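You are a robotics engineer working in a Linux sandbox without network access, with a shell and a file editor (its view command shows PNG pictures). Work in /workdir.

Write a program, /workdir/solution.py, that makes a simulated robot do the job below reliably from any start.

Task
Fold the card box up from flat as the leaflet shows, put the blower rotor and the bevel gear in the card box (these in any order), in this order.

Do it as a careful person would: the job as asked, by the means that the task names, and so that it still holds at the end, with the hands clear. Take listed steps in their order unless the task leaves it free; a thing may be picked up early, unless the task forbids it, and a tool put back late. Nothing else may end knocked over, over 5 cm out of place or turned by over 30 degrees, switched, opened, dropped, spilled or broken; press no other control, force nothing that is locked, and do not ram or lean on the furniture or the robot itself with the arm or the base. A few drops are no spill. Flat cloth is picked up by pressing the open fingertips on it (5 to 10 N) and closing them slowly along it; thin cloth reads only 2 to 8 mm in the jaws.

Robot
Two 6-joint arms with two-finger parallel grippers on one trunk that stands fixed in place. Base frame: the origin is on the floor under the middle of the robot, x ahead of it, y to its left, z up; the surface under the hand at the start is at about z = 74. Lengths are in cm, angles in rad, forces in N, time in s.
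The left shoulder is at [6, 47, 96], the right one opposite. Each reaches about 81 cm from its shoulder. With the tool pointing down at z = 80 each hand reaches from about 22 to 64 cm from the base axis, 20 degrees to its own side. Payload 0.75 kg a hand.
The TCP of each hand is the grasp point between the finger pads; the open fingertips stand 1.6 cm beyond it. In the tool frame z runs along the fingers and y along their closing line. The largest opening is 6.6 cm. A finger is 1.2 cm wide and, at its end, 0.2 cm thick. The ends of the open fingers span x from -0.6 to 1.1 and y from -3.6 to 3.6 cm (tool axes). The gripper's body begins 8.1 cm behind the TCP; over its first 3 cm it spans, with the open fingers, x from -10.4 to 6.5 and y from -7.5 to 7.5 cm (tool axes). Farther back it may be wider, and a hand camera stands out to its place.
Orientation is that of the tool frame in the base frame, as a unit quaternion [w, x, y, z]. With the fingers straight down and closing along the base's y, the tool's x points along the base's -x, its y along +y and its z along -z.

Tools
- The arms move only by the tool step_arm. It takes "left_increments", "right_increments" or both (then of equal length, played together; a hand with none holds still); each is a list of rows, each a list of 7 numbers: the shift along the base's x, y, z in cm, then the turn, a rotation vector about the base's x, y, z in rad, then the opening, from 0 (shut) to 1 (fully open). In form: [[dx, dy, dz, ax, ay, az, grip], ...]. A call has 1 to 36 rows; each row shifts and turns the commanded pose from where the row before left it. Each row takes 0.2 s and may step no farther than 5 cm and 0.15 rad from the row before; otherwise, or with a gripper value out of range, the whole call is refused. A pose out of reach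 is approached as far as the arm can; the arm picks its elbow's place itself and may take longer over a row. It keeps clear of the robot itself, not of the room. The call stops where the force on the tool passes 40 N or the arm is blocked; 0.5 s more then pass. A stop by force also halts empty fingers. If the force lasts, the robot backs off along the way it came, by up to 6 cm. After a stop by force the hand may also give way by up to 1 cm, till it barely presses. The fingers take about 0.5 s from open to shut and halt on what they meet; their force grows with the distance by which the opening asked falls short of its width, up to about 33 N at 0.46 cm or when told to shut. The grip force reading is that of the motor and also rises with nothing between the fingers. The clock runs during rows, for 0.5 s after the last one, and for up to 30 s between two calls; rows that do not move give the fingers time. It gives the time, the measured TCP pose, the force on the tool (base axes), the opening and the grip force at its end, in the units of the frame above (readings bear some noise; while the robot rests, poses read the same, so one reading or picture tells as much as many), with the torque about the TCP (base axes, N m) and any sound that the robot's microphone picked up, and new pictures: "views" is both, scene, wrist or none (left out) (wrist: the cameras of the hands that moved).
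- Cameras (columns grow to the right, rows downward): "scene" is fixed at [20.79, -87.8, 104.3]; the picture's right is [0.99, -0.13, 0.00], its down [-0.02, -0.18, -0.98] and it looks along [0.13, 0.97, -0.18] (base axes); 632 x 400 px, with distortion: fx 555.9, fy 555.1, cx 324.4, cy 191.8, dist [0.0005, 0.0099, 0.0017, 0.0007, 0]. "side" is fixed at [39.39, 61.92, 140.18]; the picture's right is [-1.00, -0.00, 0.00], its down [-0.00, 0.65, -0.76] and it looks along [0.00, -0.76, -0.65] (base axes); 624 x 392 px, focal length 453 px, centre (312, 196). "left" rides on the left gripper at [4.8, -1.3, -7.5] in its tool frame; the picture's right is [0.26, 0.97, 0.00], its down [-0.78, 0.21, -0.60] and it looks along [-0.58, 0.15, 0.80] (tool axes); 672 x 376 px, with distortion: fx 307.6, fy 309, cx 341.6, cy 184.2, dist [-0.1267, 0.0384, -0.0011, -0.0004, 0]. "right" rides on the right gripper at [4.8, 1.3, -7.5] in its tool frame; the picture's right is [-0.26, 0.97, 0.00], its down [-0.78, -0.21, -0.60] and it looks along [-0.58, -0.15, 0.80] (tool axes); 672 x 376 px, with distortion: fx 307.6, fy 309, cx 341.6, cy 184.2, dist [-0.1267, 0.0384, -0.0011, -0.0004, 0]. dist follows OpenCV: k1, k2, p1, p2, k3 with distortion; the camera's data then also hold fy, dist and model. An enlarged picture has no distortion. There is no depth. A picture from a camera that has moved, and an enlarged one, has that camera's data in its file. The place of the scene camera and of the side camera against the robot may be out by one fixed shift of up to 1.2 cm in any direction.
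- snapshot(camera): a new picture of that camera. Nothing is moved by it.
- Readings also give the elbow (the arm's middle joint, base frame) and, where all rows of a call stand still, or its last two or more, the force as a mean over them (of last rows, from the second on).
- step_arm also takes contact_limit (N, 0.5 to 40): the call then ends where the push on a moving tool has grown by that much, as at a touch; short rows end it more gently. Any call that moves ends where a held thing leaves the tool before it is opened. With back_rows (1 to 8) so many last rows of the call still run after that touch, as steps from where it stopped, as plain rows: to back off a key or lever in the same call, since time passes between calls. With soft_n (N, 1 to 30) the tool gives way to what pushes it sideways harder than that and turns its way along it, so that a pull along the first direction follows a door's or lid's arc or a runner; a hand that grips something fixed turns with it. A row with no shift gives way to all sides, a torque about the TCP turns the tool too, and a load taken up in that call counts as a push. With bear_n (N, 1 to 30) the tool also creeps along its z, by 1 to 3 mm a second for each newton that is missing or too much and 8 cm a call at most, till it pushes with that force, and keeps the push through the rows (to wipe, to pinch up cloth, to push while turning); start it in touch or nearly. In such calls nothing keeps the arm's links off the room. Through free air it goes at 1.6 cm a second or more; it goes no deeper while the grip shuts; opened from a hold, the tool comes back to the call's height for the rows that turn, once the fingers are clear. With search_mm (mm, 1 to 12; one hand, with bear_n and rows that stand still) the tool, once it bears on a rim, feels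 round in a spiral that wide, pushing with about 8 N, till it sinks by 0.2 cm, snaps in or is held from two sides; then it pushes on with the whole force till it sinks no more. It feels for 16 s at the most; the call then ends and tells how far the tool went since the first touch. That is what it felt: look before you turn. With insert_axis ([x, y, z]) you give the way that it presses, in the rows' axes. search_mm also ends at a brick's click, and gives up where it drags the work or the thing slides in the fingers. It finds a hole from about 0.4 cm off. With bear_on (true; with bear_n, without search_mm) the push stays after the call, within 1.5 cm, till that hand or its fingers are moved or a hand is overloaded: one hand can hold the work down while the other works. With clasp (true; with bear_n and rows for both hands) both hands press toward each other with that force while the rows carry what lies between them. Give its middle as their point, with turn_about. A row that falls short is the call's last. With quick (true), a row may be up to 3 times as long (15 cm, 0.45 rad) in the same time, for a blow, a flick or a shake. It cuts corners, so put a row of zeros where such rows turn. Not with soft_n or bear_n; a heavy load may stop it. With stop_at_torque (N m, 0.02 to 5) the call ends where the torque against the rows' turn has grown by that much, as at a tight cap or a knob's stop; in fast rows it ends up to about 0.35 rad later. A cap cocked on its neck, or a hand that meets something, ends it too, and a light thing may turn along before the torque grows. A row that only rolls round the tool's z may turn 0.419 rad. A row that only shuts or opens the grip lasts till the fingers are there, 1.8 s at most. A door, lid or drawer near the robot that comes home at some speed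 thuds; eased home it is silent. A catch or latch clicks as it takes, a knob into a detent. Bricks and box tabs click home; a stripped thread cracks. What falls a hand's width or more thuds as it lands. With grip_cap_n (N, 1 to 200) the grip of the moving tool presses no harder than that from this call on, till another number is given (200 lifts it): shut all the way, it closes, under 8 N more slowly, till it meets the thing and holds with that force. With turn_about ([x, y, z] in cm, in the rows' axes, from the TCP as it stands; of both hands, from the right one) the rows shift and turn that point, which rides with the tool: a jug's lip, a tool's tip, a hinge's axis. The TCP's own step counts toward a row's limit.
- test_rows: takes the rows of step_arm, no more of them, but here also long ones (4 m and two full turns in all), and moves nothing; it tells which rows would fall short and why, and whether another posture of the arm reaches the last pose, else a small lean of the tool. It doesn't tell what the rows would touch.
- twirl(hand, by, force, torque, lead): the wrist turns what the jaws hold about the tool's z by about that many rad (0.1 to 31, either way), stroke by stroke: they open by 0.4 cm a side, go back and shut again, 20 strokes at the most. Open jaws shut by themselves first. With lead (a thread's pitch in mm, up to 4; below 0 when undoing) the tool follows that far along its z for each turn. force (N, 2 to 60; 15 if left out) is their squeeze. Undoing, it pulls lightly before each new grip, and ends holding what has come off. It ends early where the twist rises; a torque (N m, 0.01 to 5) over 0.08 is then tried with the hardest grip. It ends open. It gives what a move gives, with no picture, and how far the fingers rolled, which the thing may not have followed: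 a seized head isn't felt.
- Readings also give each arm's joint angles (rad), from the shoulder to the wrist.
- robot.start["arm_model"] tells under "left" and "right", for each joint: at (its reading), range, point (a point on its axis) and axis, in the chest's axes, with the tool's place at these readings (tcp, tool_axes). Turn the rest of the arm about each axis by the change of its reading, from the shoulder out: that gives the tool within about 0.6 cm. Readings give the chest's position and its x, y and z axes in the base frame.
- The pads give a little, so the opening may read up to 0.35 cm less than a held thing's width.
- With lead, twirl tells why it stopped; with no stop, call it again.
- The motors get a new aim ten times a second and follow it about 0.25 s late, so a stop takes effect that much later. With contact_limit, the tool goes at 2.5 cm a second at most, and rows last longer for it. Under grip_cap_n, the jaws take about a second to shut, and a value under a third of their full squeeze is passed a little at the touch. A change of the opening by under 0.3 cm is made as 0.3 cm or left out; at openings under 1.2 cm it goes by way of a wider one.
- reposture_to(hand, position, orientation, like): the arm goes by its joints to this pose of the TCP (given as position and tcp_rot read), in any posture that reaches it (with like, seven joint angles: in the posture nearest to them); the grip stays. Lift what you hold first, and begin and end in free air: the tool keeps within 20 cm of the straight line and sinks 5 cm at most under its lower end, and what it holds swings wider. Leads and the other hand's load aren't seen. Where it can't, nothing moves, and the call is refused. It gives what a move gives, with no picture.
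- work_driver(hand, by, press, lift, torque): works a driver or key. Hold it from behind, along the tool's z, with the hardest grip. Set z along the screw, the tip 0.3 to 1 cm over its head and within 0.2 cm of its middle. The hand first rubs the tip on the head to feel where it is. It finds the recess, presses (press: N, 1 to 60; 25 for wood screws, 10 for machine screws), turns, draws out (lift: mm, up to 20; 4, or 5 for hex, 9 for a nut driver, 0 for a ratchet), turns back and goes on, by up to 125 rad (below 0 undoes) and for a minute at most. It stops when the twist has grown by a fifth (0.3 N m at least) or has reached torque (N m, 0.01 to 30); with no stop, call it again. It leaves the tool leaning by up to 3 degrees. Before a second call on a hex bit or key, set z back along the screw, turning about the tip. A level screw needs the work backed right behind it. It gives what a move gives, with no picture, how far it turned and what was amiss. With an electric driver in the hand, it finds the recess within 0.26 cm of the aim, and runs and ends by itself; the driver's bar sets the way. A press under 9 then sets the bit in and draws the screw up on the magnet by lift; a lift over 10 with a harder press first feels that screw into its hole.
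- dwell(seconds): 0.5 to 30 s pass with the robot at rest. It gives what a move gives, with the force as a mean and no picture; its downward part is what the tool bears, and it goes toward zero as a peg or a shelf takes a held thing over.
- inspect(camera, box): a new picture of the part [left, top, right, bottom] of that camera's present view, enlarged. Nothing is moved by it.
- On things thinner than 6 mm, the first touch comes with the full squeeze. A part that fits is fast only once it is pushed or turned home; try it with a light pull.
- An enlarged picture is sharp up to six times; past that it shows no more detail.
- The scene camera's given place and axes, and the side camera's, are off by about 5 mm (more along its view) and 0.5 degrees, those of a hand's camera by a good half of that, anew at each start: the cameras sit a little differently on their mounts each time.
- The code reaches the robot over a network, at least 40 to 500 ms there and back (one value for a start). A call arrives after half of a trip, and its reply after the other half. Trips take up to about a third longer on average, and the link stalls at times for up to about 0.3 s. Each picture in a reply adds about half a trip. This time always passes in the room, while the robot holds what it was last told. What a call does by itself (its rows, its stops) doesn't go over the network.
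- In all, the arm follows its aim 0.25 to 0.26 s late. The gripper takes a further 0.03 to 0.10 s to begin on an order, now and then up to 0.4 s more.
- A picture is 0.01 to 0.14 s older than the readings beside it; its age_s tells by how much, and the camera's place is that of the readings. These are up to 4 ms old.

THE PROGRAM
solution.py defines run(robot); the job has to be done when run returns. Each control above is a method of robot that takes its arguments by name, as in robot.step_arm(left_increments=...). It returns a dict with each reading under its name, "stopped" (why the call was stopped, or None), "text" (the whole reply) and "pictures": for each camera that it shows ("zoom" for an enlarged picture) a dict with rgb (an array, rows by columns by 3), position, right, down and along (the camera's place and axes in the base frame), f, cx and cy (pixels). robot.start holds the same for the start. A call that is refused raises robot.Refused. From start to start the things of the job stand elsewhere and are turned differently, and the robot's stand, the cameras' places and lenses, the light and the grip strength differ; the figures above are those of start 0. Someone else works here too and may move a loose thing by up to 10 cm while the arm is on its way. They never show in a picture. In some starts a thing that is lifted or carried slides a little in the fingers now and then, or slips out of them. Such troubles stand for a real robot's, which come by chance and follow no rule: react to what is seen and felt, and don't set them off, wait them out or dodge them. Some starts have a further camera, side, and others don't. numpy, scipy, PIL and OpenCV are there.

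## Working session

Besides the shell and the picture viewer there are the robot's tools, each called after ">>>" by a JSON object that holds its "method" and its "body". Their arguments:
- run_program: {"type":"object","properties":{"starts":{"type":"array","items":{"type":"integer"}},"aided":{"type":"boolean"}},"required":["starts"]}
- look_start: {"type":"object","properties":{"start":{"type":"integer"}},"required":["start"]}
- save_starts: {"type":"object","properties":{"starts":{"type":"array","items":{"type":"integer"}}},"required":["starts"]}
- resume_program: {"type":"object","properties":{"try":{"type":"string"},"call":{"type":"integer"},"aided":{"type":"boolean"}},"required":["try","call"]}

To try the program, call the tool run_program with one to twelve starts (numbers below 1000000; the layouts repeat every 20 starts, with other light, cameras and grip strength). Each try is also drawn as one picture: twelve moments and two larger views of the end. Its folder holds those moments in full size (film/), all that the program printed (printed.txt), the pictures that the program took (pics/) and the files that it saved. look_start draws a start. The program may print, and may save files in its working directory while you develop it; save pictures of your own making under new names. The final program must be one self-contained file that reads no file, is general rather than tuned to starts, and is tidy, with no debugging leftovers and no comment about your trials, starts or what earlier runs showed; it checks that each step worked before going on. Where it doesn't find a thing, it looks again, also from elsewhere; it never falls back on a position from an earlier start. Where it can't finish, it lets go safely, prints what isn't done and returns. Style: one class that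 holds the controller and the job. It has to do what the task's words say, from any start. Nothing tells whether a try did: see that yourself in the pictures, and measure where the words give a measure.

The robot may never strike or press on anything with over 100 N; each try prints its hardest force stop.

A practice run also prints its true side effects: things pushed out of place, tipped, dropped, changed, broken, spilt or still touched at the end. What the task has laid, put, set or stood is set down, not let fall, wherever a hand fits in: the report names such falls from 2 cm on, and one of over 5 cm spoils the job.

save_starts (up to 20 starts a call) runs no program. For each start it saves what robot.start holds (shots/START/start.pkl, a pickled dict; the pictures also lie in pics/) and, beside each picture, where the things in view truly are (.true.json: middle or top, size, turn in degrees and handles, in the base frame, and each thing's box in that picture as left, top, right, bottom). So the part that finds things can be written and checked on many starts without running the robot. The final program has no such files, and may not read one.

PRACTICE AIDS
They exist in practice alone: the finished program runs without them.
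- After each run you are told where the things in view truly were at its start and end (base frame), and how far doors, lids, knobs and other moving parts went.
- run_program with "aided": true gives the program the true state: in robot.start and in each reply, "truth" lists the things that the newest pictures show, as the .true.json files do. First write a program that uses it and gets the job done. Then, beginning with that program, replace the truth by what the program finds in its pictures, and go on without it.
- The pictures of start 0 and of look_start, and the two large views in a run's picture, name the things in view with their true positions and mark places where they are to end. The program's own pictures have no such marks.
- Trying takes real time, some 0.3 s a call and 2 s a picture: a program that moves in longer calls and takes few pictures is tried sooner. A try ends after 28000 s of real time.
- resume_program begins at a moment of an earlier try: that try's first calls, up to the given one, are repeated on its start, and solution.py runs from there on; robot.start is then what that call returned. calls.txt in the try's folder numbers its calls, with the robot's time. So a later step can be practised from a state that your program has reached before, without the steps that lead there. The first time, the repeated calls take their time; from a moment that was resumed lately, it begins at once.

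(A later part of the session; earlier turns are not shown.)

```bash
cd /workdir && sed -n 1,420p p3.py
```

```text
# ---- The robot and the job ----

DOWN = np.diag([-1.0, 1.0, -1.0])
NO_PUSH = np.zeros(3)
JOINTS = [0, 1, 3, 4, 5, 6]
BENT = np.array([0.6, 0.1, 1.55, 0, 1.5, 0.6])  # either arm, elbow up, with the hand pointing down over the table
STRETCHED = 0.6  # rad at the elbow
PLAY = np.array([4.5, 11.0, 8.5, 2.5, 2.5, 5.5]) * 1e-3  # rad by which friction holds each joint behind its aim
SAG = np.array([0, 0.62, 0, 0.5, 0.4, 0]) * 1e-3  # rad for each cm of level lever
GIVE = 1 / np.array([6500, 28000, 16000, 2500, 2500, 1300])  # rad for each N cm
MOST_LEAD = np.array([1.1, 1.1, 1.1, 0.022, 0.022, 0.022])
WALL_LENGTH, WALL_MOMENT = 6.25, 30.0
WALLS, EARS = (1, -1), ((-1, 1), (1, 1), (-1, -1), (1, -1))
PLACES = dict(zip(PARTS, ((0, 1.5), (0, -4.0))))
FLAT, CREASED, HALF_ROLLED, ROLLED = (0, 0, 0), (50, 24, 3), (51, 50, 55), (90, 85, 95)  # an end flap's three creases
WORST_MATCH = 0.1
PART_SEEN, PART_CLEAR = 0.45, 0.65  # scores of a part that is partly hidden or tipped over, and of one in full view
UPRIGHT, SQUARE = 74, 82  # the least angles at which a long wall may be left, and at which a flap rolls over its ear
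FIRST_DOUBT, LATER_DOUBT = (0, 0, 0.5, 4, 4, 4), (0, 0, 0.25, 1.3, 1.3, 0.5)  # of a hand's place and turn
NEAR, FAR = 32.5, 39.0  # the box's x for work at its back and at its front
LEFTMOST = 23.5  # the box's greatest y, for the right arm's reach
FIRM = 25  # what a holding hand should read: its push and its joints' friction
STATIONS = ((28, 26, -8), (28, 4, -28)), ((36, 16, -18), (25, 10, -22)), ((30, 32, -6), (30, 8, -34))
NEAREST = 27.5  # the least x for a pressing hand, for the trunk's sake


def other(hand):
    return HANDS[hand == "left"]


def own_side(hand):
    return 1 if hand == "left" else -1


def hand_at(end):
    return HANDS[end < 0]


def flap(end, *values):
    return {outer(end) + k: value for k, value in enumerate(values)}


def flap_view(end, *guesses):
    """The arguments of view_end() for an end flap that is in one of these states."""
    return end, 0, {**flap(end, 5, 6, 6), ear(1, end): 4, ear(-1, end): 4}, [flap(end, *guess) for guess in guesses]


class BoxJob:
    """A step that does not work raises RuntimeError; the hands are then cleared and the scene is looked at afresh."""

    def __init__(self, robot):
        self.robot = robot
        self.reading = robot.start
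        self.aim, self.grip, self.push, self.sense, self.ahead = {}, {}, {}, {}, {}
        self.offset, self.twist, self.doubt, self.camera, self.white = {}, {}, {}, {}, {}
        for hand in HANDS:
            self.grip[hand], self.sense[hand] = 1.0, np.zeros(6)
            self.rest(hand)
            self.offset[hand], self.twist[hand], self.doubt[hand] = np.zeros(3), np.eye(3), FIRST_DOUBT
            view = make_view(robot.start["pictures"][hand])
            axes = self.read(hand)[1].T @ view.axes
            self.camera[hand] = find_mount(view, np.array([4.8, -1.3 * own_side(hand), -7.5]), axes, self.opening(hand)), axes
        self.box, self.angles, self.parts, self.tray = np.zeros(3), np.zeros(13), {}, None
        self.pinching, self.misses, self.clicks, self.tries = None, 0, collections.Counter(), collections.Counter()
        self.fold, self.refusals, self.taken, self.lean, self.foot = None, 0, None, 0, 0.0
        self.seen, self.squared, self.tucked, self.locked, self.packed = False, False, set(), set(), set()

    # ---- Where things are ----

    def read(self, hand):
        return np.array(self.reading[hand + "_position"], float), from_quaternion(self.reading[hand + "_tcp_rot"])

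    def corrected(self, hand, pose):
        return pose[0] + pose[1] @ TIP + self.offset[hand], self.twist[hand] @ pose[1]

    def pose(self, hand):
        """The point between the fingertips and the tool's axes, as they truly are."""
        return self.corrected(hand, self.read(hand))

    def target(self, hand):
        """The same for the pose that the hand was last sent to."""
        return self.corrected(hand, self.aim[hand])

    def opening(self, hand):
        return float(self.reading[hand + "_opening"])

    def carried(self):
        """The part that is between the right hand's fingers, if any."""
        return self.taken if self.grip["right"] == 0 and self.opening("right") > 1.0 else None

    def force(self, hand):
        return np.array(self.reading[hand + "_ft_force"], float)

    def frame(self):
        return turn(EZ, self.box[2])

    def world(self, point):
        return self.frame() @ np.asarray(point, float) + [self.box[0], self.box[1], TABLE]

    def local(self, point):
        return self.frame().T @ (point - [self.box[0], self.box[1], TABLE])

    def changed(self, changes):
        angles = self.angles.copy()
        angles[list(changes)] = list(changes.values())
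        return angles

    def on_panel(self, index, point, changes):
        """Where a point of the flat blank is, in the box's frame, with these creases' angles changed."""
        rotations, shifts = place_panels((0, 0, 0), self.changed(changes))
        return rotations[index] @ point + shifts[index] - TABLE * EZ

    def on_flap(self, end, rise, roll, distance):
        """A point on the underside of an end flap's last panel, with the flap raised and its top rolled by these angles."""
        return self.on_panel(outer(end) + 2, [0, distance * end, 0], flap(end, rise, roll / 2, roll / 2))

    def tool(self, yaw=0.0, lean_x=0.0, lean_y=0.0, swing=0.0):
        """Tool axes: fingers down, turned by yaw, the wrist tipped toward the box's +x and +y, all of it turned by swing."""
        return self.frame() @ turn(EZ, swing) @ turn(EY, lean_x) @ turn(EX, -lean_y) @ turn(EZ, yaw) @ DOWN

    def by_finger(self, point, axes, side, opening=OPEN):
        """Where the hand must be for the lowest corner of its finger on this side to be at a point of the box's frame."""
        across = axes[:, 1] * np.sign(axes[:, 1] @ self.frame() @ side)
        return self.world(point) + 0.5 * abs(axes[2, 0]) * EZ - across * opening / 2

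    def station(self, x=NEAR, raised=False):
        """A pose for the box at this x, just so far left that the left arm reaches it and its right end stays off the parts' tray."""
        raised = raised or (self.angles[outer(-1)] > 35 and not self.fold)
        reach, least = (12.3, 7) if -1 in self.locked else (13.5, 10) if raised else (25, np.interp(x, (NEAR, FAR), (17, 12)))
        y = max([least] + [y + reach for y in self.tray[abs(self.tray[:, 0] - x) < 8.3, 1]])
        return np.array([x, min(y, LEFTMOST), 0.0])

    def inside(self, place):
        return len(self.locked) == 2 and (abs(self.local(place)[:2]) < [5.5, 9]).all()

    # ---- The arms ----

    def joints(self, hand):
        return np.array(self.reading[hand + "_joint angles"], float)[JOINTS]

    def chain(self, hand, joints):
        """The TCP, the tool's axes and the Jacobian at these joint angles."""
        model = self.robot.start["arm_model"][hand]
        rotation, shift = np.array(self.reading["chest axes"]).T, np.array(self.reading["chest position"], float)
        points, axes = [], []
        for k, angle in zip(JOINTS, joints):
            point, axis = np.array(model["point"][k]), unit(model["axis"][k])
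            points.append(rotation @ point + shift)
            axes.append(rotation @ axis)
            r = from_rotvec(axis * (angle - model["at"][k]))
            shift, rotation = shift + rotation @ (point - r @ point), rotation @ r
        position = rotation @ model["tcp"] + shift
        return position, rotation @ np.transpose(model["tool_axes"]), np.c_[np.cross(axes, position - points), axes].T

    def solve(self, hand, joints, position, axes, rounds=2):
        for _ in range(rounds):
            now, now_axes, jacobian = self.chain(hand, joints)
            weighted = jacobian * [[1], [1], [1], [20], [20], [20]]
            miss = np.r_[position - now, 20 * rotvec(axes @ now_axes.T)]
            joints = joints + np.clip(np.linalg.solve(weighted.T @ weighted + 0.5 * np.eye(6), weighted.T @ miss), -0.4, 0.4)
        return joints

    def reaches(self, hand, point, axes, margin=0.04):
        """Whether the arm can take this pose with its joints inside their ranges and the elbow still bent."""
        axes = self.twist[hand].T @ axes
        position = point - self.offset[hand] - axes @ TIP
        joints = BENT
        start, start_axes, _ = self.chain(hand, joints)
        swing = rotvec(axes @ start_axes.T)
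        for t in np.linspace(1 / 8, 1, 8):
            joints = self.solve(hand, joints, start + (position - start) * t, from_rotvec(swing * t) @ start_axes, 3)
        low, high = np.array(self.robot.start["arm_model"][hand]["range"])[JOINTS].T
        return (np.linalg.norm(self.chain(hand, joints)[0] - position) < 0.1
                and (joints > low + margin).all() and (joints < high - margin).all())

    def first_reachable(self, hand, points, choices):
        """The first of these sets of arguments of tool() with which the hand reaches all these points of the box's frame."""
        for choice in choices:
            if all(self.reaches(hand, self.world(point), self.tool(*choice)) for point in points):
                log(' axes', hand, choice)  #D
                return choice
        log(' unreachable', hand, points, choices[0], self.box)  #D
        raise RuntimeError("the work lies out of reach")

    def lead(self, hand, joints):
        """How far the command must lie from a pose, given the joints' friction and sag and the wanted push."""
        position, axes, jacobian = self.chain(hand, joints)
        load = jacobian.T @ np.r_[self.push[hand], np.cross(axes @ TIP, self.push[hand])]
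        ahead, ahead_axes, _ = self.chain(hand, joints + PLAY * self.sense[hand] + SAG * jacobian[2] + GIVE * load)
        return np.r_[ahead - position, rotvec(ahead_axes @ axes.T)]

    def rest(self, hand):
        """Take the pose that a hand is in as its aim, with no push."""
        self.push[hand], self.aim[hand] = NO_PUSH, self.read(hand)
        self.ahead[hand] = self.lead(hand, self.joints(hand))

    def rows(self, hand, path):
        """Command rows that take a hand along a list of (TCP, tool axes, grip, push)."""
        position, axes = self.aim[hand]
        joints = self.solve(hand, self.joints(hand), position, axes)
        rows = []
        for next_position, next_axes, self.grip[hand], self.push[hand] in path:
            before, joints = joints, self.solve(hand, joints, next_position, next_axes)
            self.sense[hand] = np.clip(self.sense[hand] + (joints - before) / 0.0015, -1, 1)
            lead = self.ahead[hand] + np.clip(self.lead(hand, joints) - self.ahead[hand], -MOST_LEAD, MOST_LEAD)
            swing = from_rotvec(lead[3:]) @ next_axes @ axes.T @ from_rotvec(-self.ahead[hand][3:])
            shift = next_position - position + lead[:3] - self.ahead[hand][:3]
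            rows.append([*map(float, shift), *map(float, rotvec(swing)), self.grip[hand]])
            position, axes, self.ahead[hand] = next_position, next_axes, lead
        self.aim[hand] = position, axes
        return rows

    def take(self, reply):
        self.reading = reply
        self.clicks[1 if self.locked else -1] += sum(line.count("click") for line in reply["text"].splitlines() if line.startswith("heard"))
        self.heard(reply)  #D

    def move(self, speed=3.0, spin=0.11, rebase=True, **ways):
        """Send hands through lists of (fingertip point, tool axes, grip, push); None or nothing keeps what was."""
        options = {k: ways.pop(k) for k in list(ways) if k not in HANDS}
        paths = {hand: [] for hand in ways}
        state = {hand: (*self.target(hand), self.grip[hand], self.push[hand]) for hand in ways}
        for leg in range(max(map(len, ways.values()))):
            goals = {hand: [old if new is None else new for old, new in itertools.zip_longest(state[hand], way[min(leg, len(way) - 1)])]
                     for hand, way in ways.items()}
            swings = {hand: rotvec(goals[hand][1] @ state[hand][1].T) for hand in ways}
            count = max(math.ceil(max(np.linalg.norm(goals[hand][0] - state[hand][0]) / speed, np.linalg.norm(swings[hand]) / spin,
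                                      np.linalg.norm(goals[hand][3] - state[hand][3]) / 6, 1)) for hand in ways)
            for hand, t in itertools.product(ways, np.arange(1, count + 1) / count):
                (point, axes, _, push), goal = state[hand], goals[hand]
                axes = self.twist[hand].T @ from_rotvec(swings[hand] * t) @ axes
                position = point + (goal[0] - point) * t - self.offset[hand] - axes @ TIP
                paths[hand].append((position, axes, float(np.clip(goal[2], 0, 1)), push + (goal[3] - push) * t))
            state = goals
        for first in range(0, max(map(len, paths.values())), 36):
            rows = {hand + "_increments": self.rows(hand, path[first:first + 36]) for hand, path in paths.items()}
            self.take(self.robot.step_arm(**rows, **options))
            self.trail(rows)  #D
            if self.reading["stopped"]:
                for hand in HANDS:
                    self.rest(hand)
                raise RuntimeError("a move was stopped")
        short = "short by" in self.reading["text"] and max(np.linalg.norm(self.aim[hand][0] - self.read(hand)[0]) for hand in ways) > 1.5
        if rebase or short:
            self.aim.update({hand: self.read(hand) for hand in ways})
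        if short:
            raise RuntimeError("a pose was out of reach")

    def go(self, hand, point=None, axes=None, grip=None, push=None, **options):
        self.move(**{hand: [(point, axes, grip, push)]}, **options)

    def keep(self, seconds):
        """Hold a fold: the longer a crease is held, the less it springs back."""
        self.take(self.robot.dwell(seconds=seconds))

    def anchor(self, hand, axes=1):
        """Take the place where a pressing hand has stuck as its aim, along these axes. Returns how far off it was."""
        miss = (self.pose(hand)[0] - self.target(hand)[0]) * axes
        self.aim[hand] = self.aim[hand][0] + miss, self.aim[hand][1]
        self.ahead[hand] = self.ahead[hand] - np.r_[miss, 0, 0, 0]
        return np.linalg.norm(miss)

    def settle(self, hand, point, axes):
        """Go to a pose in free air, and correct what is left."""
        for _ in range(3):
            now, now_axes = self.pose(hand)
            if np.linalg.norm(point - now) < 0.15 and np.linalg.norm(rotvec(axes @ now_axes.T)) < 0.01:
                return
            self.go(hand, point, axes)

    def travel(self, hand, point, axes, grip, height=12):
        """Up, across and down."""
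        if self.pinching and self.pinching[0] == hand:
            self.pinching = None
            self.move(**{hand: [(None, None, 0.45, NO_PUSH), (), ()]})
        start, start_axes = self.target(hand)
        high = [np.r_[p[:2], max(p[2], TABLE + height)] for p in (start, point)]
        halfway = [((high[0] + high[1]) / 2, DOWN)] if np.linalg.norm(rotvec(axes @ start_axes.T)) > 2.2 else []
        self.move(**{hand: [(None, None, None, NO_PUSH), (high[0],), *halfway, (high[1], axes, grip), (point,)]})

    def withdraw(self, hand, distance):
        """Lift a hand off the box and take it at least this far from the box's middle, to its own side."""
        side, now = own_side(hand), self.local(self.pose(hand)[0])
        if now[1] * side < distance - 2 or now[2] < 12:
            self.travel(hand, self.world([0, distance * side, 16]), self.tool(90 * side, 0, 15 * side), 1)

    def bend_elbow(self, hand):
        """A stretched arm cannot follow straight lines: send it by its joints to its own side of the table."""
        with contextlib.suppress(self.robot.Refused):
            self.take(self.robot.reposture_to(hand=hand, position=[32, 26 * own_side(hand), TABLE + 27], orientation=[0, 0, 1, 0],
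                                              like=np.insert(BENT, 2, 0).tolist()))
            self.rest(hand)

    # ---- Looking ----

    def hand_view(self, hand):
        reply = self.robot.snapshot(camera=hand)
        self.heard(reply)  #D
        view = make_view(reply["pictures"][hand], self.white.get(hand, (1, 1, 1)))
        mount_view(view, *self.pose(hand), *self.camera[hand], self.opening(hand))
        view.hand, view.offset, view.twist = hand, self.offset[hand], self.twist[hand]
        if hand not in self.white:
            self.white[hand] = table_colour(view)
            sort_colours(view, view.rgb / np.float32(self.white[hand]))
        return view

    def match(self, view, guesses, box_sd, loose):
        """Fit the box's pose, the loose creases' angles and the hand's own error to a view.

        Each guess is a pose and some changed angles; the one that suits the picture best is returned, the first in a near tie.
        """
        angle_sd = np.zeros(13)
        angle_sd[list(loose)] = list(loose.values())
        fits = [fit_box(view, pose, self.changed(changes), box_sd, angle_sd, self.doubt[view.hand]) for pose, changes in guesses]
        fits[0].cost -= 0.01
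        self.matched(view, box_sd, angle_sd, guesses, fits)  #D
        return min(fits, key=lambda fit: fit.cost)

    def adopt(self, fit):
        if fit.wrong > WORST_MATCH + 0.05 * np.clip(self.refusals - 1, 0, 3):
            self.refusals += 1
            raise RuntimeError("the box does not look as it should")
        hand = fit.view.hand
        self.box, self.angles, self.offset[hand], self.twist[hand] = fit.box, fit.angles, fit.view.offset, fit.view.twist
        if fit.edges > 80:
            self.doubt[hand] = LATER_DOUBT

    def look(self, hand, box_sd=(0.7, 0.7, 2), loose=None, guesses=({},)):
        self.offset[hand] = self.offset[hand] / 2
        self.adopt(self.match(self.hand_view(hand), [(self.box, guess) for guess in guesses], box_sd, loose or {}))

    def view_end(self, end, side, loose, guesses=({},)):
        """Look at one end of the box from above."""
        hand = hand_at(end)
        if not self.push[other(hand)].any():
            self.withdraw(other(hand), 14)
        for y, lean in itertools.product((8, 11, 14), range(12, 37, 4)):
            spot, axes = self.world([3 * side, y * end, 17]), self.tool(90 * end, 0, lean * end)
            if self.reaches(hand, spot - 1.5 * end * EY, axes):
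                break
        self.travel(hand, spot, axes, 1)
        self.look(hand, (1, 1, 3), loose, guesses)

    def judge(self):
        """Look how the fold that was last worked on has turned out."""
        self.view_end(*self.fold)
        self.fold = None

    def clear_hands(self, slant):
        """Let go of the box and draw both hands back, slanting to their own sides. A part in the hand is kept."""
        self.pinching = None
        for hand in HANDS:
            point, axes = self.target(hand)
            stuck = slant > 1 and self.joints(hand)[2] < STRETCHED
            if point[2] < TABLE + 14 and not stuck:
                grip = None if self.carried() and hand == "right" else max(self.grip[hand], 0.45)
                high = point + (TABLE + 16 - point[2]) * unit(EZ - axes[:, 2] + slant * own_side(hand) * EY)
                self.move(**{hand: [(None, None, None, NO_PUSH), (point + 0.3 * EZ, None, grip), (), (high,)]})
            if self.joints(hand)[2] < STRETCHED:
                self.bend_elbow(hand)

    def views_from(self, *stations):
        """Pictures from high over the table, with the hands at each of these (x, left y, right y)."""
        views = {hand: [] for hand in HANDS}
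        for x, *ys in stations:
            grips = 1, None if self.carried() else 1
            self.move(**{hand: [(np.array([x, y, TABLE + 26]), turn(EY, 20) @ DOWN, grip)] for hand, y, grip in zip(HANDS, ys, grips)})
            for hand in HANDS:
                views[hand].append(self.hand_view(hand))
        return views["left"], views["right"]

    def survey(self):
        """Find the box, the state of its folds and the parts."""
        self.misses += 1
        self.clear_hands(min(self.misses - 1, 2))
        left, right = self.views_from(*STATIONS[(self.misses - 1) % len(STATIONS)])
        loose = {index: 5 for index in range(1, 13) if abs(self.angles[index]) > 10}
        last = [] if self.tray is None else [self.box]
        guesses = [(pose, state) for state in self.states() for pose in last + search_box(left, self.changed(state))]
        fits = [self.match(view, guesses, (5, 5, 20), loose) for view in left]
        if self.angles[wall(1)] < 62 and all(fit.wrong < WORST_MATCH and fit.edges > 80 for fit in fits):
            align_fits(fits)
            self.doubt["right"] = FIRST_DOUBT
            log(' aligned', fits[0].box - self.tbox() if self.T else 0, np.degrees(rotvec(fits[0].view.twist)))  #D
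        best = min(fits, key=lambda fit: fit.wrong - fit.edges / 2000)
        if best.edges < (70 if self.misses <= len(STATIONS) else 40):
            raise RuntimeError("the box is not in sight")
        self.adopt(best)
        fits += [self.match(view, [(self.box, {})], (0, 0, 0), {}) for view in right]
        trust = [(fit.wrong < WORST_MATCH) * min(fit.edges / 100, 1) for fit in fits]
        if max(trust[2:]) > 0.4:
            self.adopt(fits[2 + np.argmax(trust[2:])])
        views = [fit.view if share > 0.4 else view for view, fit, share in zip(left + right, fits, trust)]
        for name in PARTS:
            if name not in self.packed and name != self.carried():
                found = [(*find_part(view, name), share) for view, share in zip(views, trust)]
                score, place, _ = max(found, key=lambda sight: (sight[0] > PART_SEEN, sight[0] + sight[2] / 4))
                log(' part', name, score, place, self.T.get(name, {}).get('centre'))  #D
                if score > PART_SEEN and self.inside(place):
                    self.packed.add(name)
                elif score > PART_SEEN:
                    self.parts[name] = place
                elif name not in self.parts or len(self.locked) == 2:
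                    raise RuntimeError(f"the {name} is not in sight")
        if self.tray is None:
            a, b = self.parts.values()
            middle, along = (a + b) / 2, unit(a - b)
            self.tray = np.array([middle + t * along + s * np.cross(along, EZ) for t in range(-9, 10) for s in (-4.5, 0, 4.5)])
        self.seen, self.misses = True, 0

    def states(self):
        """The ways in which the step that is under way may have left the creases."""
        for side in WALLS:
            if self.angles[wall(side)] < 62:
                return [{}] + [{wall(side): angle} for angle in (50, 85) if self.angles[wall(side)] > 10]
        return self.fold[-1] if self.fold else [{}]

    # ---- Holding and shifting the card ----

    def pressing_spot(self, hand, spots, least, goal):
```

```bash
cd /workdir && sed -n 420,953p p3.py | cut -c1-200 | head -290
```

```text
    def pressing_spot(self, hand, spots, least, goal):
        """The first of these spots, and a lean away from the other hand, with which a hand can press now and at the goal."""
        s = own_side(hand)
        for (x, y), more in itertools.product(spots, range(0, 38 - least, 3)):
            axes = turn(EZ, 2 * more * s) @ turn(EX, -(least + more) * s) @ turn(EZ, (90 - 2 * more) * s) @ DOWN
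            places = self.world([x, y, 0]), turn(EZ, goal[2]) @ [x, y, 0] + [*goal[:2], TABLE]
            if all(place[0] > NEAREST and self.reaches(hand, place + d, axes) for place in places for d in (EX - 3 * EZ, 7 * EZ)):
                log(' hover', hand, (x, y), least + more)  #D
                return x, y, axes
        log(' unreachable', hand, spots, self.box)  #D
        raise RuntimeError("the card lies out of reach")

    def hover(self, hand, x, y, axes, grip=0.0):
        """Bring a hand to just over a spot on the card."""
        self.travel(hand, self.world([x, y, 0]) - 10 * axes[:, 2], axes, 1, 9)
        self.look(hand)
        self.move(**{hand: [(self.by_finger([x, y, 7], axes, EX, 0), axes, grip)]})
        self.go(hand, self.by_finger([x, y, 1.3], axes, EX, 0))

    def bear(self, newtons, *hands):
        """From just over the card, put the fingertips down and keep them pressing."""
        self.move(rebase=False, **{hand: [(self.target(hand)[0] - 0.9 * EZ,), (None, None, None, -newtons * EZ)] for hand in hands})
        for _ in range(3):
            if max([self.anchor(hand, EZ) for hand in hands]) < 0.1:
                break
            self.move(rebase=False, **{hand: [()] for hand in hands})

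    def brace(self, against=NO_PUSH):
        """The next leg for the holding right hand: it bears against the other hand's push, and keeps pressing firmly."""
        force = self.force("right")
        lack = np.clip(min(FIRM - force[2], 33 - np.linalg.norm(force)), -7, 7)
        return None, None, None, np.r_[-against[:2], np.clip(self.push["right"][2] - 0.7 * lack, -32, -8)]

    def hold(self, spot, grip=0.0):
        """Press the card firmly down at this spot with the right hand."""
        now = self.local(self.pose("right")[0])
        if np.linalg.norm(now[:2] - spot) > 2 or now[2] > 1.5 or self.force("right")[2] < 8 or not self.push["right"].any():
            self.withdraw("left", 12)
            self.hover("right", *self.pressing_spot("right", [spot, np.add(spot, (0, -0.9))], 28, self.box), grip)
            self.bear(14, "right")
        for _ in range(4):
            if abs(FIRM - self.force("right")[2]) < 2.5:
                break
            self.move(rebase=False, right=[self.brace()])
        self.show('right', 'hold %s' % self.push['right'])  #D

    def slide_blank(self):
        """Slide and turn the blank under both hands' fingertips, till it lies across in front of the robot."""
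        goal = self.station()
        for hand in HANDS:
            spots = [(x, y * own_side(hand)) for y in (14, 20, 8) for x in (0, 5, -2.5, -5)]
            spots += [(11, 8 * own_side(hand))] * int(self.angles[wall(1)] < 10)
            self.hover(hand, *self.pressing_spot(hand, spots, 13, goal))
        self.bear(10, *HANDS)
        spots = {hand: self.local(self.pose(hand)[0]) for hand in HANDS}
        start, change, ways = self.box, goal - self.box, {hand: [] for hand in HANDS}
        overshoot = np.r_[0.7 * unit(change[:2]), 0.15 * change[2] + np.clip(change[2], -2, 2)]  # the soft arms lag
        for t in np.linspace(0, 1, 5):
            self.box = start + t * (change + overshoot)
            for hand in HANDS:
                ways[hand].append(self.world(spots[hand]) * [1, 1, 0] + self.target(hand)[0] * EZ)
        self.seen = False
        self.move(speed=0.9, rebase=False, **{
            hand: [(b, None, None, 3.3 * unit(b - a) - 10 * EZ) for a, b in zip(way, way[1:])] + [(), (None, None, None, -10 * EZ)]
            for hand, way in ways.items()})
        for hand in HANDS:
            self.anchor(hand)

    def pinch_wall(self, hand, side=1):
        """Take a long wall between the fingers, upright."""
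        if self.pinching == (hand, side) and self.opening(hand) > 0.08:
            return
        s = own_side(hand)
        spot = np.array([6.85 * side, 3.5 * s, 3.2])
        self.withdraw(other(hand), 22)
        choice = self.first_reachable(hand, [spot, spot + 9 * EZ], [(90 * s, side, lean * s) for lean in range(18, 35, 4)])
        self.travel(hand, self.world(spot + [-2 * side, 0, 9]), self.tool(*choice), 1)
        self.look(hand, (1, 1, 3), {index: 2 for index in map(wall, WALLS) if self.angles[index] > 10})
        axes = self.tool(*choice)
        self.pinching = hand, side
        self.move(**{hand: [(self.world(spot) - 5 * axes[:, 2], axes, 0.6), (self.world(spot),)]})
        self.move(rebase=False, grip_cap_n=200, **{hand: [(None, None, 0), ()]})
        self.anchor(hand)
        self.show(hand, 'pinched')  #D
        if self.opening(hand) < 0.08:
            raise RuntimeError("the fingers missed the wall")

    def carry(self, hand, goal):
        """Slide and turn the box to this pose, round the tray's corner, by the wall that the hand pinches; then keep it down."""
        if np.linalg.norm((goal - self.box) * [1, 1, 0.3]) > 1.7:
            (point, axes), spot, frame = self.target(hand), self.local(self.pose(hand)[0]), self.frame()
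            corner = np.r_[self.box[0], goal[1:]] if goal[1] > self.box[1] else np.r_[goal[0], self.box[1], goal[2]]
            way = [(None, None, None, NO_PUSH)]
            for self.box in corner, np.array(goal, float):
                way.append((np.r_[self.world(spot)[:2], point[2]], self.frame() @ frame.T @ axes))
            self.move(speed=1.5, spin=0.06, rebase=False, **{hand: way})
        self.go(hand, push=-7 * EZ, rebase=False)
        self.show(hand, 'carried')  #D

    def straighten(self, x):
        """Take a partly folded box by its back wall and set it straight in front of the robot, at this x."""
        self.pinch_wall("left")
        self.carry("left", self.station(x))
        self.view_end(1, 0, {})

    # ---- The long walls ----

    def wall_tool(self, side, points, yaw, lean_x, lean_y):
        return self.first_reachable("left", points, [(yaw - less, lean_x * side, lean_y + more) for more in (0, 10) for less in (0, 10, 20)])

    def open_wall(self, side):
        """Catch a flat wall's edge with a finger's lowest corner and turn it up, so that it springs back to a gap over the table."""
        self.hold((0.5 * side, -13.5), grip=1)
        choice = self.wall_tool(side, [[10.2 * side, -9.3, 1], [6 * side, -9.3, 4], [11 * side, -9.3, 7]], 90 + 13 * side, 7, 8)

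        def at(radius, height):
            return self.by_finger([(6.65 + radius) * side, -9.3, height], self.tool(*choice), side * EX)

        self.travel("left", at(WALL_LENGTH - 1, 8), self.tool(*choice), 1, 9)
        self.look("left", (1, 1, 3), {wall(side): 2}, [{}, {wall(side): 22}][:self.tries["open_wall", side]])
        if self.angles[wall(side)] > 12:
            return
        self.angles[wall(side)] = 0
        axes, inward = self.tool(*choice), self.frame() @ [-side, -0.3, 0]  # toward the holding hand, so that the card does not turn
        self.go("left", at(WALL_LENGTH + 0.45, 3), axes)
        self.settle("left", at(WALL_LENGTH + 0.45, 0.6), axes)
        self.move(rebase=False, left=[(at(WALL_LENGTH + 0.45, 0), axes), (None, None, None, -7 * EZ)])
        floor = (self.pose("left")[0] - at(0, 0))[2]
        self.show('left', 'down %.2f' % floor)  #D
        way = [(at(WALL_LENGTH, floor), None, None, n * inward - d * EZ) for n, d in ((4, 8), (8, 8), (9, 6), (9, 3.5), (9, 1))]
        newtons = 10 - side + 2 * min(self.tries["open_wall", side] - 1, 2)  # friction lifts the edge: push harder after a slip
        for a in (2, 5, 9, 14, 20, 26, 32, 38, 44, 50, 56):
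            radial, tangent = inward * cos(a) - EZ * sin(a), inward * sin(a) + EZ * cos(a)
            way.append((at(WALL_LENGTH * cos(a), floor + WALL_LENGTH * sin(a)), None, None,
                        newtons * min(1, 1.35 - a / 80) * radial + 3 * min(a / 10, 1) * tangent))
        for step in way:
            self.move(rebase=False, left=[step], right=[self.brace(0.65 * step[3])])
            self.miss('left')  #D
        self.move(rebase=False, right=[self.brace()],
                  left=[(at(WALL_LENGTH + 1, WALL_LENGTH * sin(56)), None, None, NO_PUSH), (at(WALL_LENGTH + 1.5, 7),)])
        self.aim["left"] = self.read("left")
        self.look("left", (0.7, 0.7, 3), {wall(side): 8}, [{wall(side): a} for a in (2, 14, 26)])
        if self.angles[wall(side)] < 10:
            self.angles[wall(side)] = min(self.angles[wall(side)], 2)

    def raise_wall(self, side):
        """Put one finger under a wall's raised edge and carry the wall well past upright, from where it springs back."""
        index, peak = wall(side), 149 - 2 * side
        self.hold((-1.2 * side, -9.2))
        choice = self.wall_tool(side, [[10.5 * side, -2.5, 1], [3 * side, -2.5, 6], [-1.5 * side, -2.5, 2]], 90, 12.5 + 1.5 * side, 12)

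        def carrying(a, gap=-0.25):
            if a > 75:
                radius, height = (WALL_LENGTH - 1.35) * cos(a) + 0.15 * sin(a), (WALL_LENGTH - 1.35) * sin(a) - 0.15 * cos(a)
            else:
                below = min(1.35, WALL_LENGTH * sin(a) - 0.15)
                radius, height = WALL_LENGTH * cos(a) - below * 0.25 + gap, WALL_LENGTH * sin(a) - below
            return self.by_finger([(6.65 + radius) * side, -2.5, HALF_CARD + height], self.tool(*choice), side * EX)

        def bend(angles, shares):
            inward, held = self.frame() @ [-side, -0.45, 0], self.pose("right")[0]
            pushes = [share * (WALL_MOMENT / (WALL_LENGTH - 1.35 * (a > 75)) * (EZ * cos(a) + inward * sin(a)) + 3 * max(cos(1.3 * a), 0) * inward)
                      for a, share in zip(angles, shares)]
            self.move(speed=1.2, rebase=False, left=[(carrying(a), None, None, push) for a, push in zip(angles, pushes)],
                      right=[self.brace(0.7 * push) for push in pushes])
            self.box[:2] += (self.pose("right")[0] - held)[:2]
            self.miss('left')  #D

        self.travel("left", carrying(self.angles[index], 0.8) + 7 * EZ, self.tool(*choice), 1, 7)
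        self.look("left", loose={index: 3}, guesses=[{}, {index: 1}][:self.tries["raise_wall", side]])
        start = self.angles[index]
        if not 10 < start < UPRIGHT:
            return
        gap = np.interp(start, (30, 70), (1.0, 1.8))
        self.go("left", carrying(start, gap + 0.8) + 3.2 * EZ, self.tool(*choice))
        self.look("left", (0.5, 0.5, 0.5))
        self.settle("left", carrying(start, gap), self.tool(*choice))
        self.show('left', 'beside')  #D
        for part in np.array_split(np.linspace(start, peak, 18), 6):
            bend(part, np.minimum((part - start) / 20, 1))
        self.keep(14)
        self.miss('left')  #D
        bend(np.linspace(peak, 89, 7), np.linspace(0.8, 0, 7))
        self.move(left=[(carrying(75, 1), None, None, NO_PUSH), (carrying(75, 1) + 4 * EZ,), (self.world([0, 1, 13]),)])
        ears = [ear(side, end) for end in (-1, 1)]
        self.look("left", (1, 1, 4), {index: 6, **dict.fromkeys(ears, 3)}, [{}, {index: 60}, {index: 85, **dict.fromkeys(ears, -10)}])

    def square_walls(self, end):
        """Set the long walls, which sag outward as their ears are folded, upright again: one hand pinches, the other pushes."""
        hand, holder, again = hand_at(end), hand_at(-end), self.tries["square_walls", end] > 1
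        view = end, -1, {wall(side): 4 for side in WALLS}, [{}, {wall(-1): 86}, {wall(-1): 66}]
        self.pinch_wall(holder)
        self.carry(holder, self.station(NEAR + 2 * again))
        self.view_end(*view)
        outside = -7.9 - 0.6 * again - WALL_LENGTH * cos(min(self.angles[wall(-1)], 77))
        axes = self.tool(*self.first_reachable(hand, [[-3, 7 * end, 3], [-6, 7 * end, 9]], [(90 * end, 0, lean * end) for lean in range(18, 40, 3)]))
        start, stop = (self.by_finger([x, 7 * end, 4], axes, -EX) for x in (outside, -6.75))
        self.travel(hand, start, axes, 1, 9)
        self.go(hand, stop, push=1.5 * self.frame() @ EX, speed=1, rebase=False)
        self.keep(1)
        self.miss(hand)  #D
        self.move(**{hand: [((start + stop) / 2, None, None, NO_PUSH), (start + 5 * EZ,)]})
        self.angles[wall(-1)] = 86
        self.view_end(*view)
        self.squared = self.angles[wall(-1)] > SQUARE - 4 or self.tries["square_walls", end] > 3

    # ---- The ears ----

    def pressable(self, end):
        """Whether the hand at the other end can hold the box by pressing on its floor."""
        return end > 0 and ear(-1, -1) not in self.tucked

    def fold_ear(self, side, end, peak=136):
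        """Push an ear round its crease with one fingertip, low down and near its end, so that its wall stays put."""
        hand, index = hand_at(end), ear(side, end)
        if self.pressable(end):
            self.hold((1.2, -9.2))
        else:
            self.pinch_wall(other(hand))
            self.carry(other(hand), self.station((NEAR if side > 0 else FAR) - 1.2))
        self.view_end(end, side, {wall(1): 4, wall(-1): 4, ear(1, end): 5, ear(-1, end): 5})

        def arc(angle):
            reach = np.interp(angle, (0, 70), (5.0, 4.35))  # the way rises a little, or the ear's end digs into the floor
            return self.on_panel(index, [8.2 * side, (10.5 + reach) * end, 0], {index: angle, wall(side): 83 - 2 * side})

        def at(angle, opening, newtons):
            axes = self.tool(choice[0], side * np.interp(angle, (20, 110), (8, -12)), *choice[2:])
            push = newtons * self.frame() @ unit(arc(angle + 1) - arc(angle))
            return self.by_finger(arc(angle), axes, side * EX, opening), axes, opening / OPEN, push

        def ahead(angle):
            return at(angle, np.interp(angle, (-28, 0, 50, 86, 116), (OPEN, 5, 3.3, 3.3, 0)), 2 * (angle > -10))

        swings = [(lean, (lean - 12) * (side < 0)) for lean in range(12, 41, 4)]
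        choice = self.first_reachable(hand, [arc(90), arc(peak) + [0.6, -end, 0]],
                                      [((90 - swing) * end, -12 * side, lean * end, swing * end) for lean, swing in swings])
        top = self.on_panel(index, [12.9 * side, 15.5 * end, 0], {index: min(self.angles[index], -15)})
        axes = ahead(-28)[1]
        beyond, beside = (self.by_finger([top[0] + 1.5 * side, y * end, 1.7], axes, side * EX) for y in (18.3, 15.5))
        self.fold = end, side, {wall(side): 4, index: 8}, [{index: a} for a in (85, 45, -10)]
        self.tucked, self.squared = self.tucked - {index}, False
        self.travel(hand, beyond + 5 * EZ, axes, 1)
        self.move(speed=2, **{hand: [(beyond,), (beside,)]})
        for part in np.array_split(np.linspace(-16, peak, 16), 4):
            self.move(rebase=False, **{hand: [ahead(a) for a in part]})
            self.miss(hand)  #D
        went_round = np.linalg.norm(self.pose(hand)[0] - self.target(hand)[0]) < 2
        self.keep(10)
        self.move(**{hand: [at(a, 1.5 * (a < 70), 0) for a in np.linspace(peak - 15, 65, 5)]})
        if went_round:
            self.tucked.add(index)
        self.judge()

    # ---- The end walls ----

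    def crease_flap(self, end):
        """Lift the box a little by its wall, put a finger under an end flap, raise the flap and bend its top over."""
        hand, holder, choice = hand_at(end), hand_at(-end), (0, 0, 35 * end)
        self.pinch_wall(holder)
        self.carry(holder, self.station())
        held = self.target(holder)[0]

        def at(point):
            return self.by_finger(point + 3 * EX, self.tool(*choice), end * EY), self.tool(*choice), 1

        def carrying(rise, roll):
            slope = max(rise + roll, 55)
            return self.on_flap(end, rise, roll, 23.77) - 2 * np.array([0, end * cos(slope), sin(slope)])

        def bend(states, newtons, shift=0.0):
            way, back, grip = [], [], self.target(holder)[0]
            for k, state in enumerate(states, 1):
                self.box[1] += shift / len(states)
                push = newtons * self.frame() @ unit(carrying(*np.add(state, 1)) - carrying(*state))
                way.append((*at(carrying(*state)), push))
                back.append((grip + shift * k / len(states) * EY, None, None, -7 * EZ - 0.8 * push * [1, 1, 0]))
            self.move(speed=1.5, rebase=False, **{hand: way, holder: back})
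            self.miss(hand)  #D

        self.view_end(*flap_view(end, self.angles[outer(end):][:3]))
        edge = self.on_panel(outer(end) + 2, [0, 23.77 * end, 0], {})
        lift = max(5 - edge[2], 0)
        outside, under = (edge + [0, y * end, lift - 2.8] for y in (1.7, -1.6))
        self.travel(hand, *at(outside + [0, -3 * end, 7]), 10)
        self.look(hand, (0.7, 1, 1))
        self.go(hand, *at(outside + [0, 0.5 * end, 6]))
        self.fold = flap_view(end, CREASED, (18, 3, 0), FLAT)
        self.go(holder, held + lift * EZ, push=NO_PUSH, speed=1.5)
        self.show(holder, 'lifted')  #D
```

```bash
cd /workdir && sed -n 710,953p p3.py
```

```text
        self.go(hand, *at(outside), speed=2)
        self.go(hand, *at(under), speed=1)
        self.miss(hand)  #D
        steps = np.linspace(0, 1, 9)[1:]
        self.move(rebase=False, **{hand: [(*at(under + t * (carrying(30, 0) - under)), 1.5 * t * EZ) for t in steps],
                                   holder: [(held + lift * (1 - t) * EZ, None, None, -7 * t * EZ) for t in steps]})
        self.miss(hand)  #D
        bend(((38, 4), (48, 8)), 2.5)
        guesses = [(self.box, flap(end, *guess)) for guess in ((50, 8, 7), FLAT)]
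        if self.match(self.hand_view(hand), guesses, (0.7, 0.7, 2), flap(end, 6, 5, 5)).angles[outer(end)] < 25:
            if self.tries["crease_flap", end] % 2 == 0:
                self.tucked -= {ear(side, end) for side in WALLS}  # an ear that stands out keeps the flap down
            raise RuntimeError("the flap has not come up")
        bend(((58, 13), (68, 20)), 2.5, self.station(raised=True)[1] - self.box[1])
        bend(((78, 30), (85, 43), (88, 58), (88, 72)), 2.5)
        self.keep(5)
        bend(((78, 62), (64, 50), (50, 38), (42, 28)), 0)
        self.go(hand, self.world([0, 17 * end, 15]))
        self.judge()

    def roll_flap(self, end):
        """Bring an end flap over the ears and down inside them, and lock its tabs."""
        hand, holder = hand_at(end), hand_at(-end)
        sags = self.angles[wall(-1)] < SQUARE or self.tries["roll_flap", end] % 2 == 0
        self.pinch_wall(holder, -1 if sags else 1)  # the ear of a sagging wall keeps the tabs out
        self.carry(holder, self.station())
        self.view_end(*flap_view(end, self.angles[outer(end):][:3]))
        choice = self.first_reachable(hand, [[0, 8 * end, 7], [0, 9 * end, 0]], [(0, 0, lean * end) for lean in (3, 6)])
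        self.travel(hand, self.world([0, 13 * end, 14.5]), self.tool(*choice), 1, 15)
        self.look(hand, (0.7, 1, 1))
        self.fold = flap_view(end, ROLLED, HALF_ROLLED, CREASED)
        if self.angles[outer(end)] < 75:
            self.clicks[end] = 0
            self.turn_in(end, self.tool(*choice))
        else:
            self.go(hand, self.world([0, 10.2 * end, 8]), None, 0.7)
        self.pinch_tabs(end, self.tool(*choice))
        if self.clicks[end] >= 2:
            self.fold = flap_view(end, ROLLED)
        self.judge()
        if self.angles[outer(end)] < 75:
            return
        self.fold = flap_view(end, ROLLED, HALF_ROLLED)
        self.press_top(end)
        if self.clicks[end] or self.tries["roll_flap", end] > 3:
            self.locked.add(end)
            self.angles, self.fold = self.changed({**flap(end, *ROLLED), ear(1, end): 90, ear(-1, end): 90}), None

    def turn_in(self, end, axes):
        """Push a flap's last panel over and down with the inner finger. One that has sprung back is first raised by the outer finger."""
        hand, (rise, *roll) = hand_at(end), self.angles[outer(end):][:3]

        def at(point, opening=OPEN):
            return self.by_finger(point, axes, -end * EY, opening), axes, opening / OPEN

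        def face(rise, roll):
            return self.on_flap(end, rise, roll, 22.0)

        def pushing(rise, roll):
            opening = OPEN if roll < 105 else np.interp(roll, (105, 170), (12.5, 11.3)) - face(rise, roll)[1] * end
            return (*at(face(rise, roll), min(opening, OPEN)), 4 * self.frame() @ unit(face(rise, roll + 1) - face(rise, roll)))

        def backing(y, share=0.0):
            leaning, opening = self.tool(0, 0, (35 - 30 * share) * end), OPEN - 2.5 * share
            return self.by_finger([0, y * end, 3.8], leaning, end * EY, opening), leaning, opening / OPEN

        if sum(roll) < 70:
            edge = self.on_panel(outer(end) + 2, [0, 23.77 * end, HALF_CARD], {})
            outside = np.array([0, (max(edge[1] * end, 14) + 1.8) * end, edge[2] - 1.6])
            self.travel(hand, *at(outside), 14.5)
            parts = [[pushing(*state) for state in states] for states in
                     (((55, 50), (63, 64), (70, 78), (78, 88)), ((83, 96), (86, 104), (87, 114), (87, 124), (87, 134)))]
        else:
            self.travel(hand, *backing(12.8 + 6.3 * cos(rise)), 14.5)
            parts = [[(*backing(11.7), -3 * end * self.frame() @ EY)], [backing(11.7, share) for share in np.linspace(0.2, 1, 5)]]
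        for part in parts + [[pushing(88, roll) for roll in (144, 154, 164)]]:
            self.move(speed=1.0, rebase=False, **{hand: part})
            self.miss(hand)  #D

    def pinch_tabs(self, end, axes):
        """Pinch an end wall low down till it is shut, then drag its inner side down so that the tabs drop into their slots."""
        hand, drags = hand_at(end), 0
        for x in (0, -3, 3, 0, -2, 2):
            self.go(hand, self.world([x, 10.3 * end, 1.4]), axes, 3.6 / OPEN, NO_PUSH, speed=1.5, grip_cap_n=200)
            self.move(rebase=False, **{hand: [(None, None, 0), (), (), ()]})
            self.show(hand, 'shut')  #D
            self.anchor(hand)
            middle = self.pose(hand)[0]
            if self.opening(hand) < 1.25:
                self.move(rebase=False, grip_cap_n=10, **{hand: [(), (None, None, None, -10 * EZ), (middle - 0.4 * EZ,), ()]})
                self.show(hand, 'down')  #D
                self.anchor(hand)
                drags += 1
            self.move(**{hand: [(None, None, None, -2 * EZ), (), (None, None, 3.6 / OPEN), (), (), (middle, None, None, NO_PUSH)]})
            if self.clicks[end] >= 2 or drags == 3:
                break
        self.move(grip_cap_n=200, **{hand: [(None, None, 0.7), (self.world([0, 10.3 * end, 11]),)]})

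    def press_top(self, end):
        """Press firmly on top of an end wall, then also inwards, so that its tabs go right home and its top lies square."""
        hand, top = hand_at(end), np.array([0, 10.35 * end, 6.7])
        axes = self.tool(*self.first_reachable(hand, [top - EZ, top + 4 * EZ], [(yaw * end, 0, lean * end) for yaw in (90, 75, 60) for lean in (4, 8)]))
        self.go(hand, self.world(top + 2.5 * EZ), axes, 0)
        self.settle(hand, self.world(top + 0.8 * EZ), axes)
        self.bear(16, hand)
        self.show(hand, 'top')  #D
        while self.force(hand)[2] < FIRM and self.push[hand][2] > -30:
            self.go(hand, push=self.push[hand] - 4 * EZ, rebase=False)
            self.anchor(hand, EZ)
            self.show(hand, 'top')  #D
        outward, downward = end * self.frame() @ EY, self.push[hand]
        while self.force(hand) @ outward < 5 and self.push[hand] @ outward > -7:
            self.go(hand, push=self.push[hand] - 2 * outward, rebase=False)
            self.show(hand, 'inward')  #D
        self.move(**{hand: [(None, None, None, downward), (), (None, None, None, NO_PUSH), (self.world(top + 6 * EZ), None, 1)]})

    # ---- The parts ----

    def part_tool(self, name):
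        """Tool axes for taking a part and for setting it down; they differ by a turn about the vertical only."""
        spot = [*PLACES[name], 0]
        _, _, lean = self.first_reachable("right", [spot, spot + 10 * EZ], [(-90, 0, -lean) for lean in range(15, 29, 4)])
        place = self.local(self.parts[name]) * [1, 1, 0]
        swings = (0, 30, 60, 90) if self.parts[name][0] > NEAREST + 3 else (90, 70)
        return self.tool(*self.first_reachable("right", [place, place + 9 * EZ], [(-90, 0, lean, swing) for swing in swings])), lean

    def pick_part(self, name):
        self.withdraw("left", 22)
        axes, self.lean = self.part_tool(name)
        for height, aside in ((13, 4), (7, 1), (7, 1)):
            aim = self.parts[name] + 1.5 * EZ - (height - 1.5) / -axes[2, 2] * axes[:, 2] + aside * axes[:, 0]
            self.travel("right", aim, axes, 1, 0 if np.linalg.norm(self.pose("right")[0] - aim) < 10 else 14)
            score, place = find_part(self.hand_view("right"), name)
            log(' part', name, score, place, self.T.get(name, {}).get('centre')); self.save_view()  #D
            if score < PART_SEEN:
                raise RuntimeError(f"the {name} is not where it was")
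            moved, self.parts[name] = np.linalg.norm(place - self.parts[name]), place
            if height < 10 and moved < 1.2 and score > PART_CLEAR:
                break
        self.go("right", place + 4 * EZ, axes, 6.1 / OPEN)
        self.settle("right", place + 3.6 * EZ, axes)
        self.go("right", place + 0.1 * EZ, speed=1.2)
        touch = self.pose("right")[0]
        self.show('right', 'touch %s' % (touch - place))  #D
        if touch[2] > TABLE + 1.25:
            raise RuntimeError(f"a finger has landed on something beside the {name}")
        self.go("right", np.r_[place[:2], touch[2] + 0.2])
        self.taken = name
        self.move(grip_cap_n=20, right=[(None, None, 0), (), (), (), (), ()])
        self.show('right', 'gripped %s' % (self.pose('right')[0] - place))  #D
        self.foot = self.pose("right")[0][2] - TABLE
        self.go("right", place + 4 * EZ, speed=1.5)
        self.zoom('side', place, 10)  #D
        if not self.carried():
            raise RuntimeError(f"the {name} was not caught")

    def place_part(self, name):
        x, y = PLACES[name]
        self.travel("right", self.world([0, -11, 13]), self.tool(-90, 0, self.lean), None, 12)
        self.look("right", (1, 1, 3))
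        axes = self.tool(-90, 0, self.lean)
        self.go("right", self.world([x, y, 10]), axes)
        self.go("right", self.world([x, y, self.foot + 1]), speed=1.5)
        if not self.carried():
            raise RuntimeError(f"the {name} has slipped out")
        self.go("right", self.world([x, y, self.foot - 0.4]), speed=0.5)
        self.show('right', 'set')  #D
        self.move(grip_cap_n=200, right=[(None, None, (self.opening("right") + 1.1) / OPEN), (), ()])
        self.move(speed=2, right=[(self.world([x, y, 10]),), (self.world([x, y - 2, 13]), None, 1)])
        score, place = find_part(self.hand_view("right"), name)
        log(' part', name, score, place, self.T.get(name, {}).get('centre')); self.save_view()  #D
        if score < PART_SEEN or not self.inside(place):
            raise RuntimeError(f"the {name} is not in the box")
        self.packed.add(name)

    # ---- The whole job ----

    def placing(self, x, slack=1.0):
        """The step that brings the box to this x, if it is not there."""
        off = abs(self.box - self.station(x)) / slack
        if self.angles[wall(1)] < 62:
            return (self.slide_blank,) if (off > [2.5, 2.5, 10]).any() else None
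        return (self.straighten, x) if (off > [1.7, 2.5, 9]).any() else None

    def next_step(self):
        """The first step that is not done yet, as a method and its arguments."""
        if self.fold:
            return self.placing(NEAR, 2) or (self.judge,)
        for side in WALLS:
            angle = self.angles[wall(side)]
            if angle < UPRIGHT and max(self.angles[ear(side, end)] for end in (-1, 1)) < 30:
                return self.placing(NEAR if side > 0 else FAR) or (self.open_wall if angle < 10 else self.raise_wall, side)
        for side, end in EARS:
            if self.angles[ear(side, end)] < 62 or ear(side, end) not in self.tucked:
                return (self.pressable(end) and self.placing(FAR)) or (self.fold_ear, side, end)
        for end in (-1, 1):
            if end not in self.locked:
                flat = self.angles[outer(end):][:3].sum() < 50
                method = self.square_walls if not self.squared else self.crease_flap if flat else self.roll_flap
                return (end > 0 and self.placing(NEAR, 2)) or (method, end)
        for name in PARTS:
            if name not in self.packed:
                return self.placing(NEAR, 2) or (self.place_part if self.carried() == name else self.pick_part, name)
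        return None

    def work(self):
        """Do step after step. Returns why the job could not be finished, or None."""
        trouble = "a step would not work"
        while True:
            step = self.next_step() if self.seen else (self.survey,)
            if step is None:
                return None
            name = step[0].__name__, *step[1:]
            self.tries[name] += 1
            if self.tries[name] > {"survey": 24, "straighten": 10, "open_wall": 10}.get(name[0], 6):
                return trouble
            self.mark(step)  #D
            try:
                step[0](*step[1:])
                self.refusals *= name[0] in ("survey", "straighten", "slide_blank")
            except (RuntimeError, self.robot.Refused) as error:
                self.failed(error)  #D
                trouble, self.seen = str(error), False

    def finish(self, trouble):
        """Set down what is still held, take the hands away and say how far the job got."""
        for attempt in range(3):
            try:
                if self.carried():
                    self.travel("right", self.parts[self.taken] + self.foot * EZ, self.pose("right")[1], None)
                self.taken = None
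                self.clear_hands(attempt)
                self.move(**{hand: [(np.array([30, 26 * own_side(hand), TABLE + 24]), DOWN, 1)] for hand in HANDS})
                break
            except (RuntimeError, self.robot.Refused):
                continue
        left = ["the box is not fully folded"] * (len(self.locked) < 2)
        left += [f"the {name} is not in the box" for name in PARTS if name not in self.packed]
        print(f"Not done: {'; '.join(left)} ({trouble})." if left else "The box is folded and both parts are in it.")


def run(robot):
    job = BoxJob(robot)
    job.finish(job.work())
```

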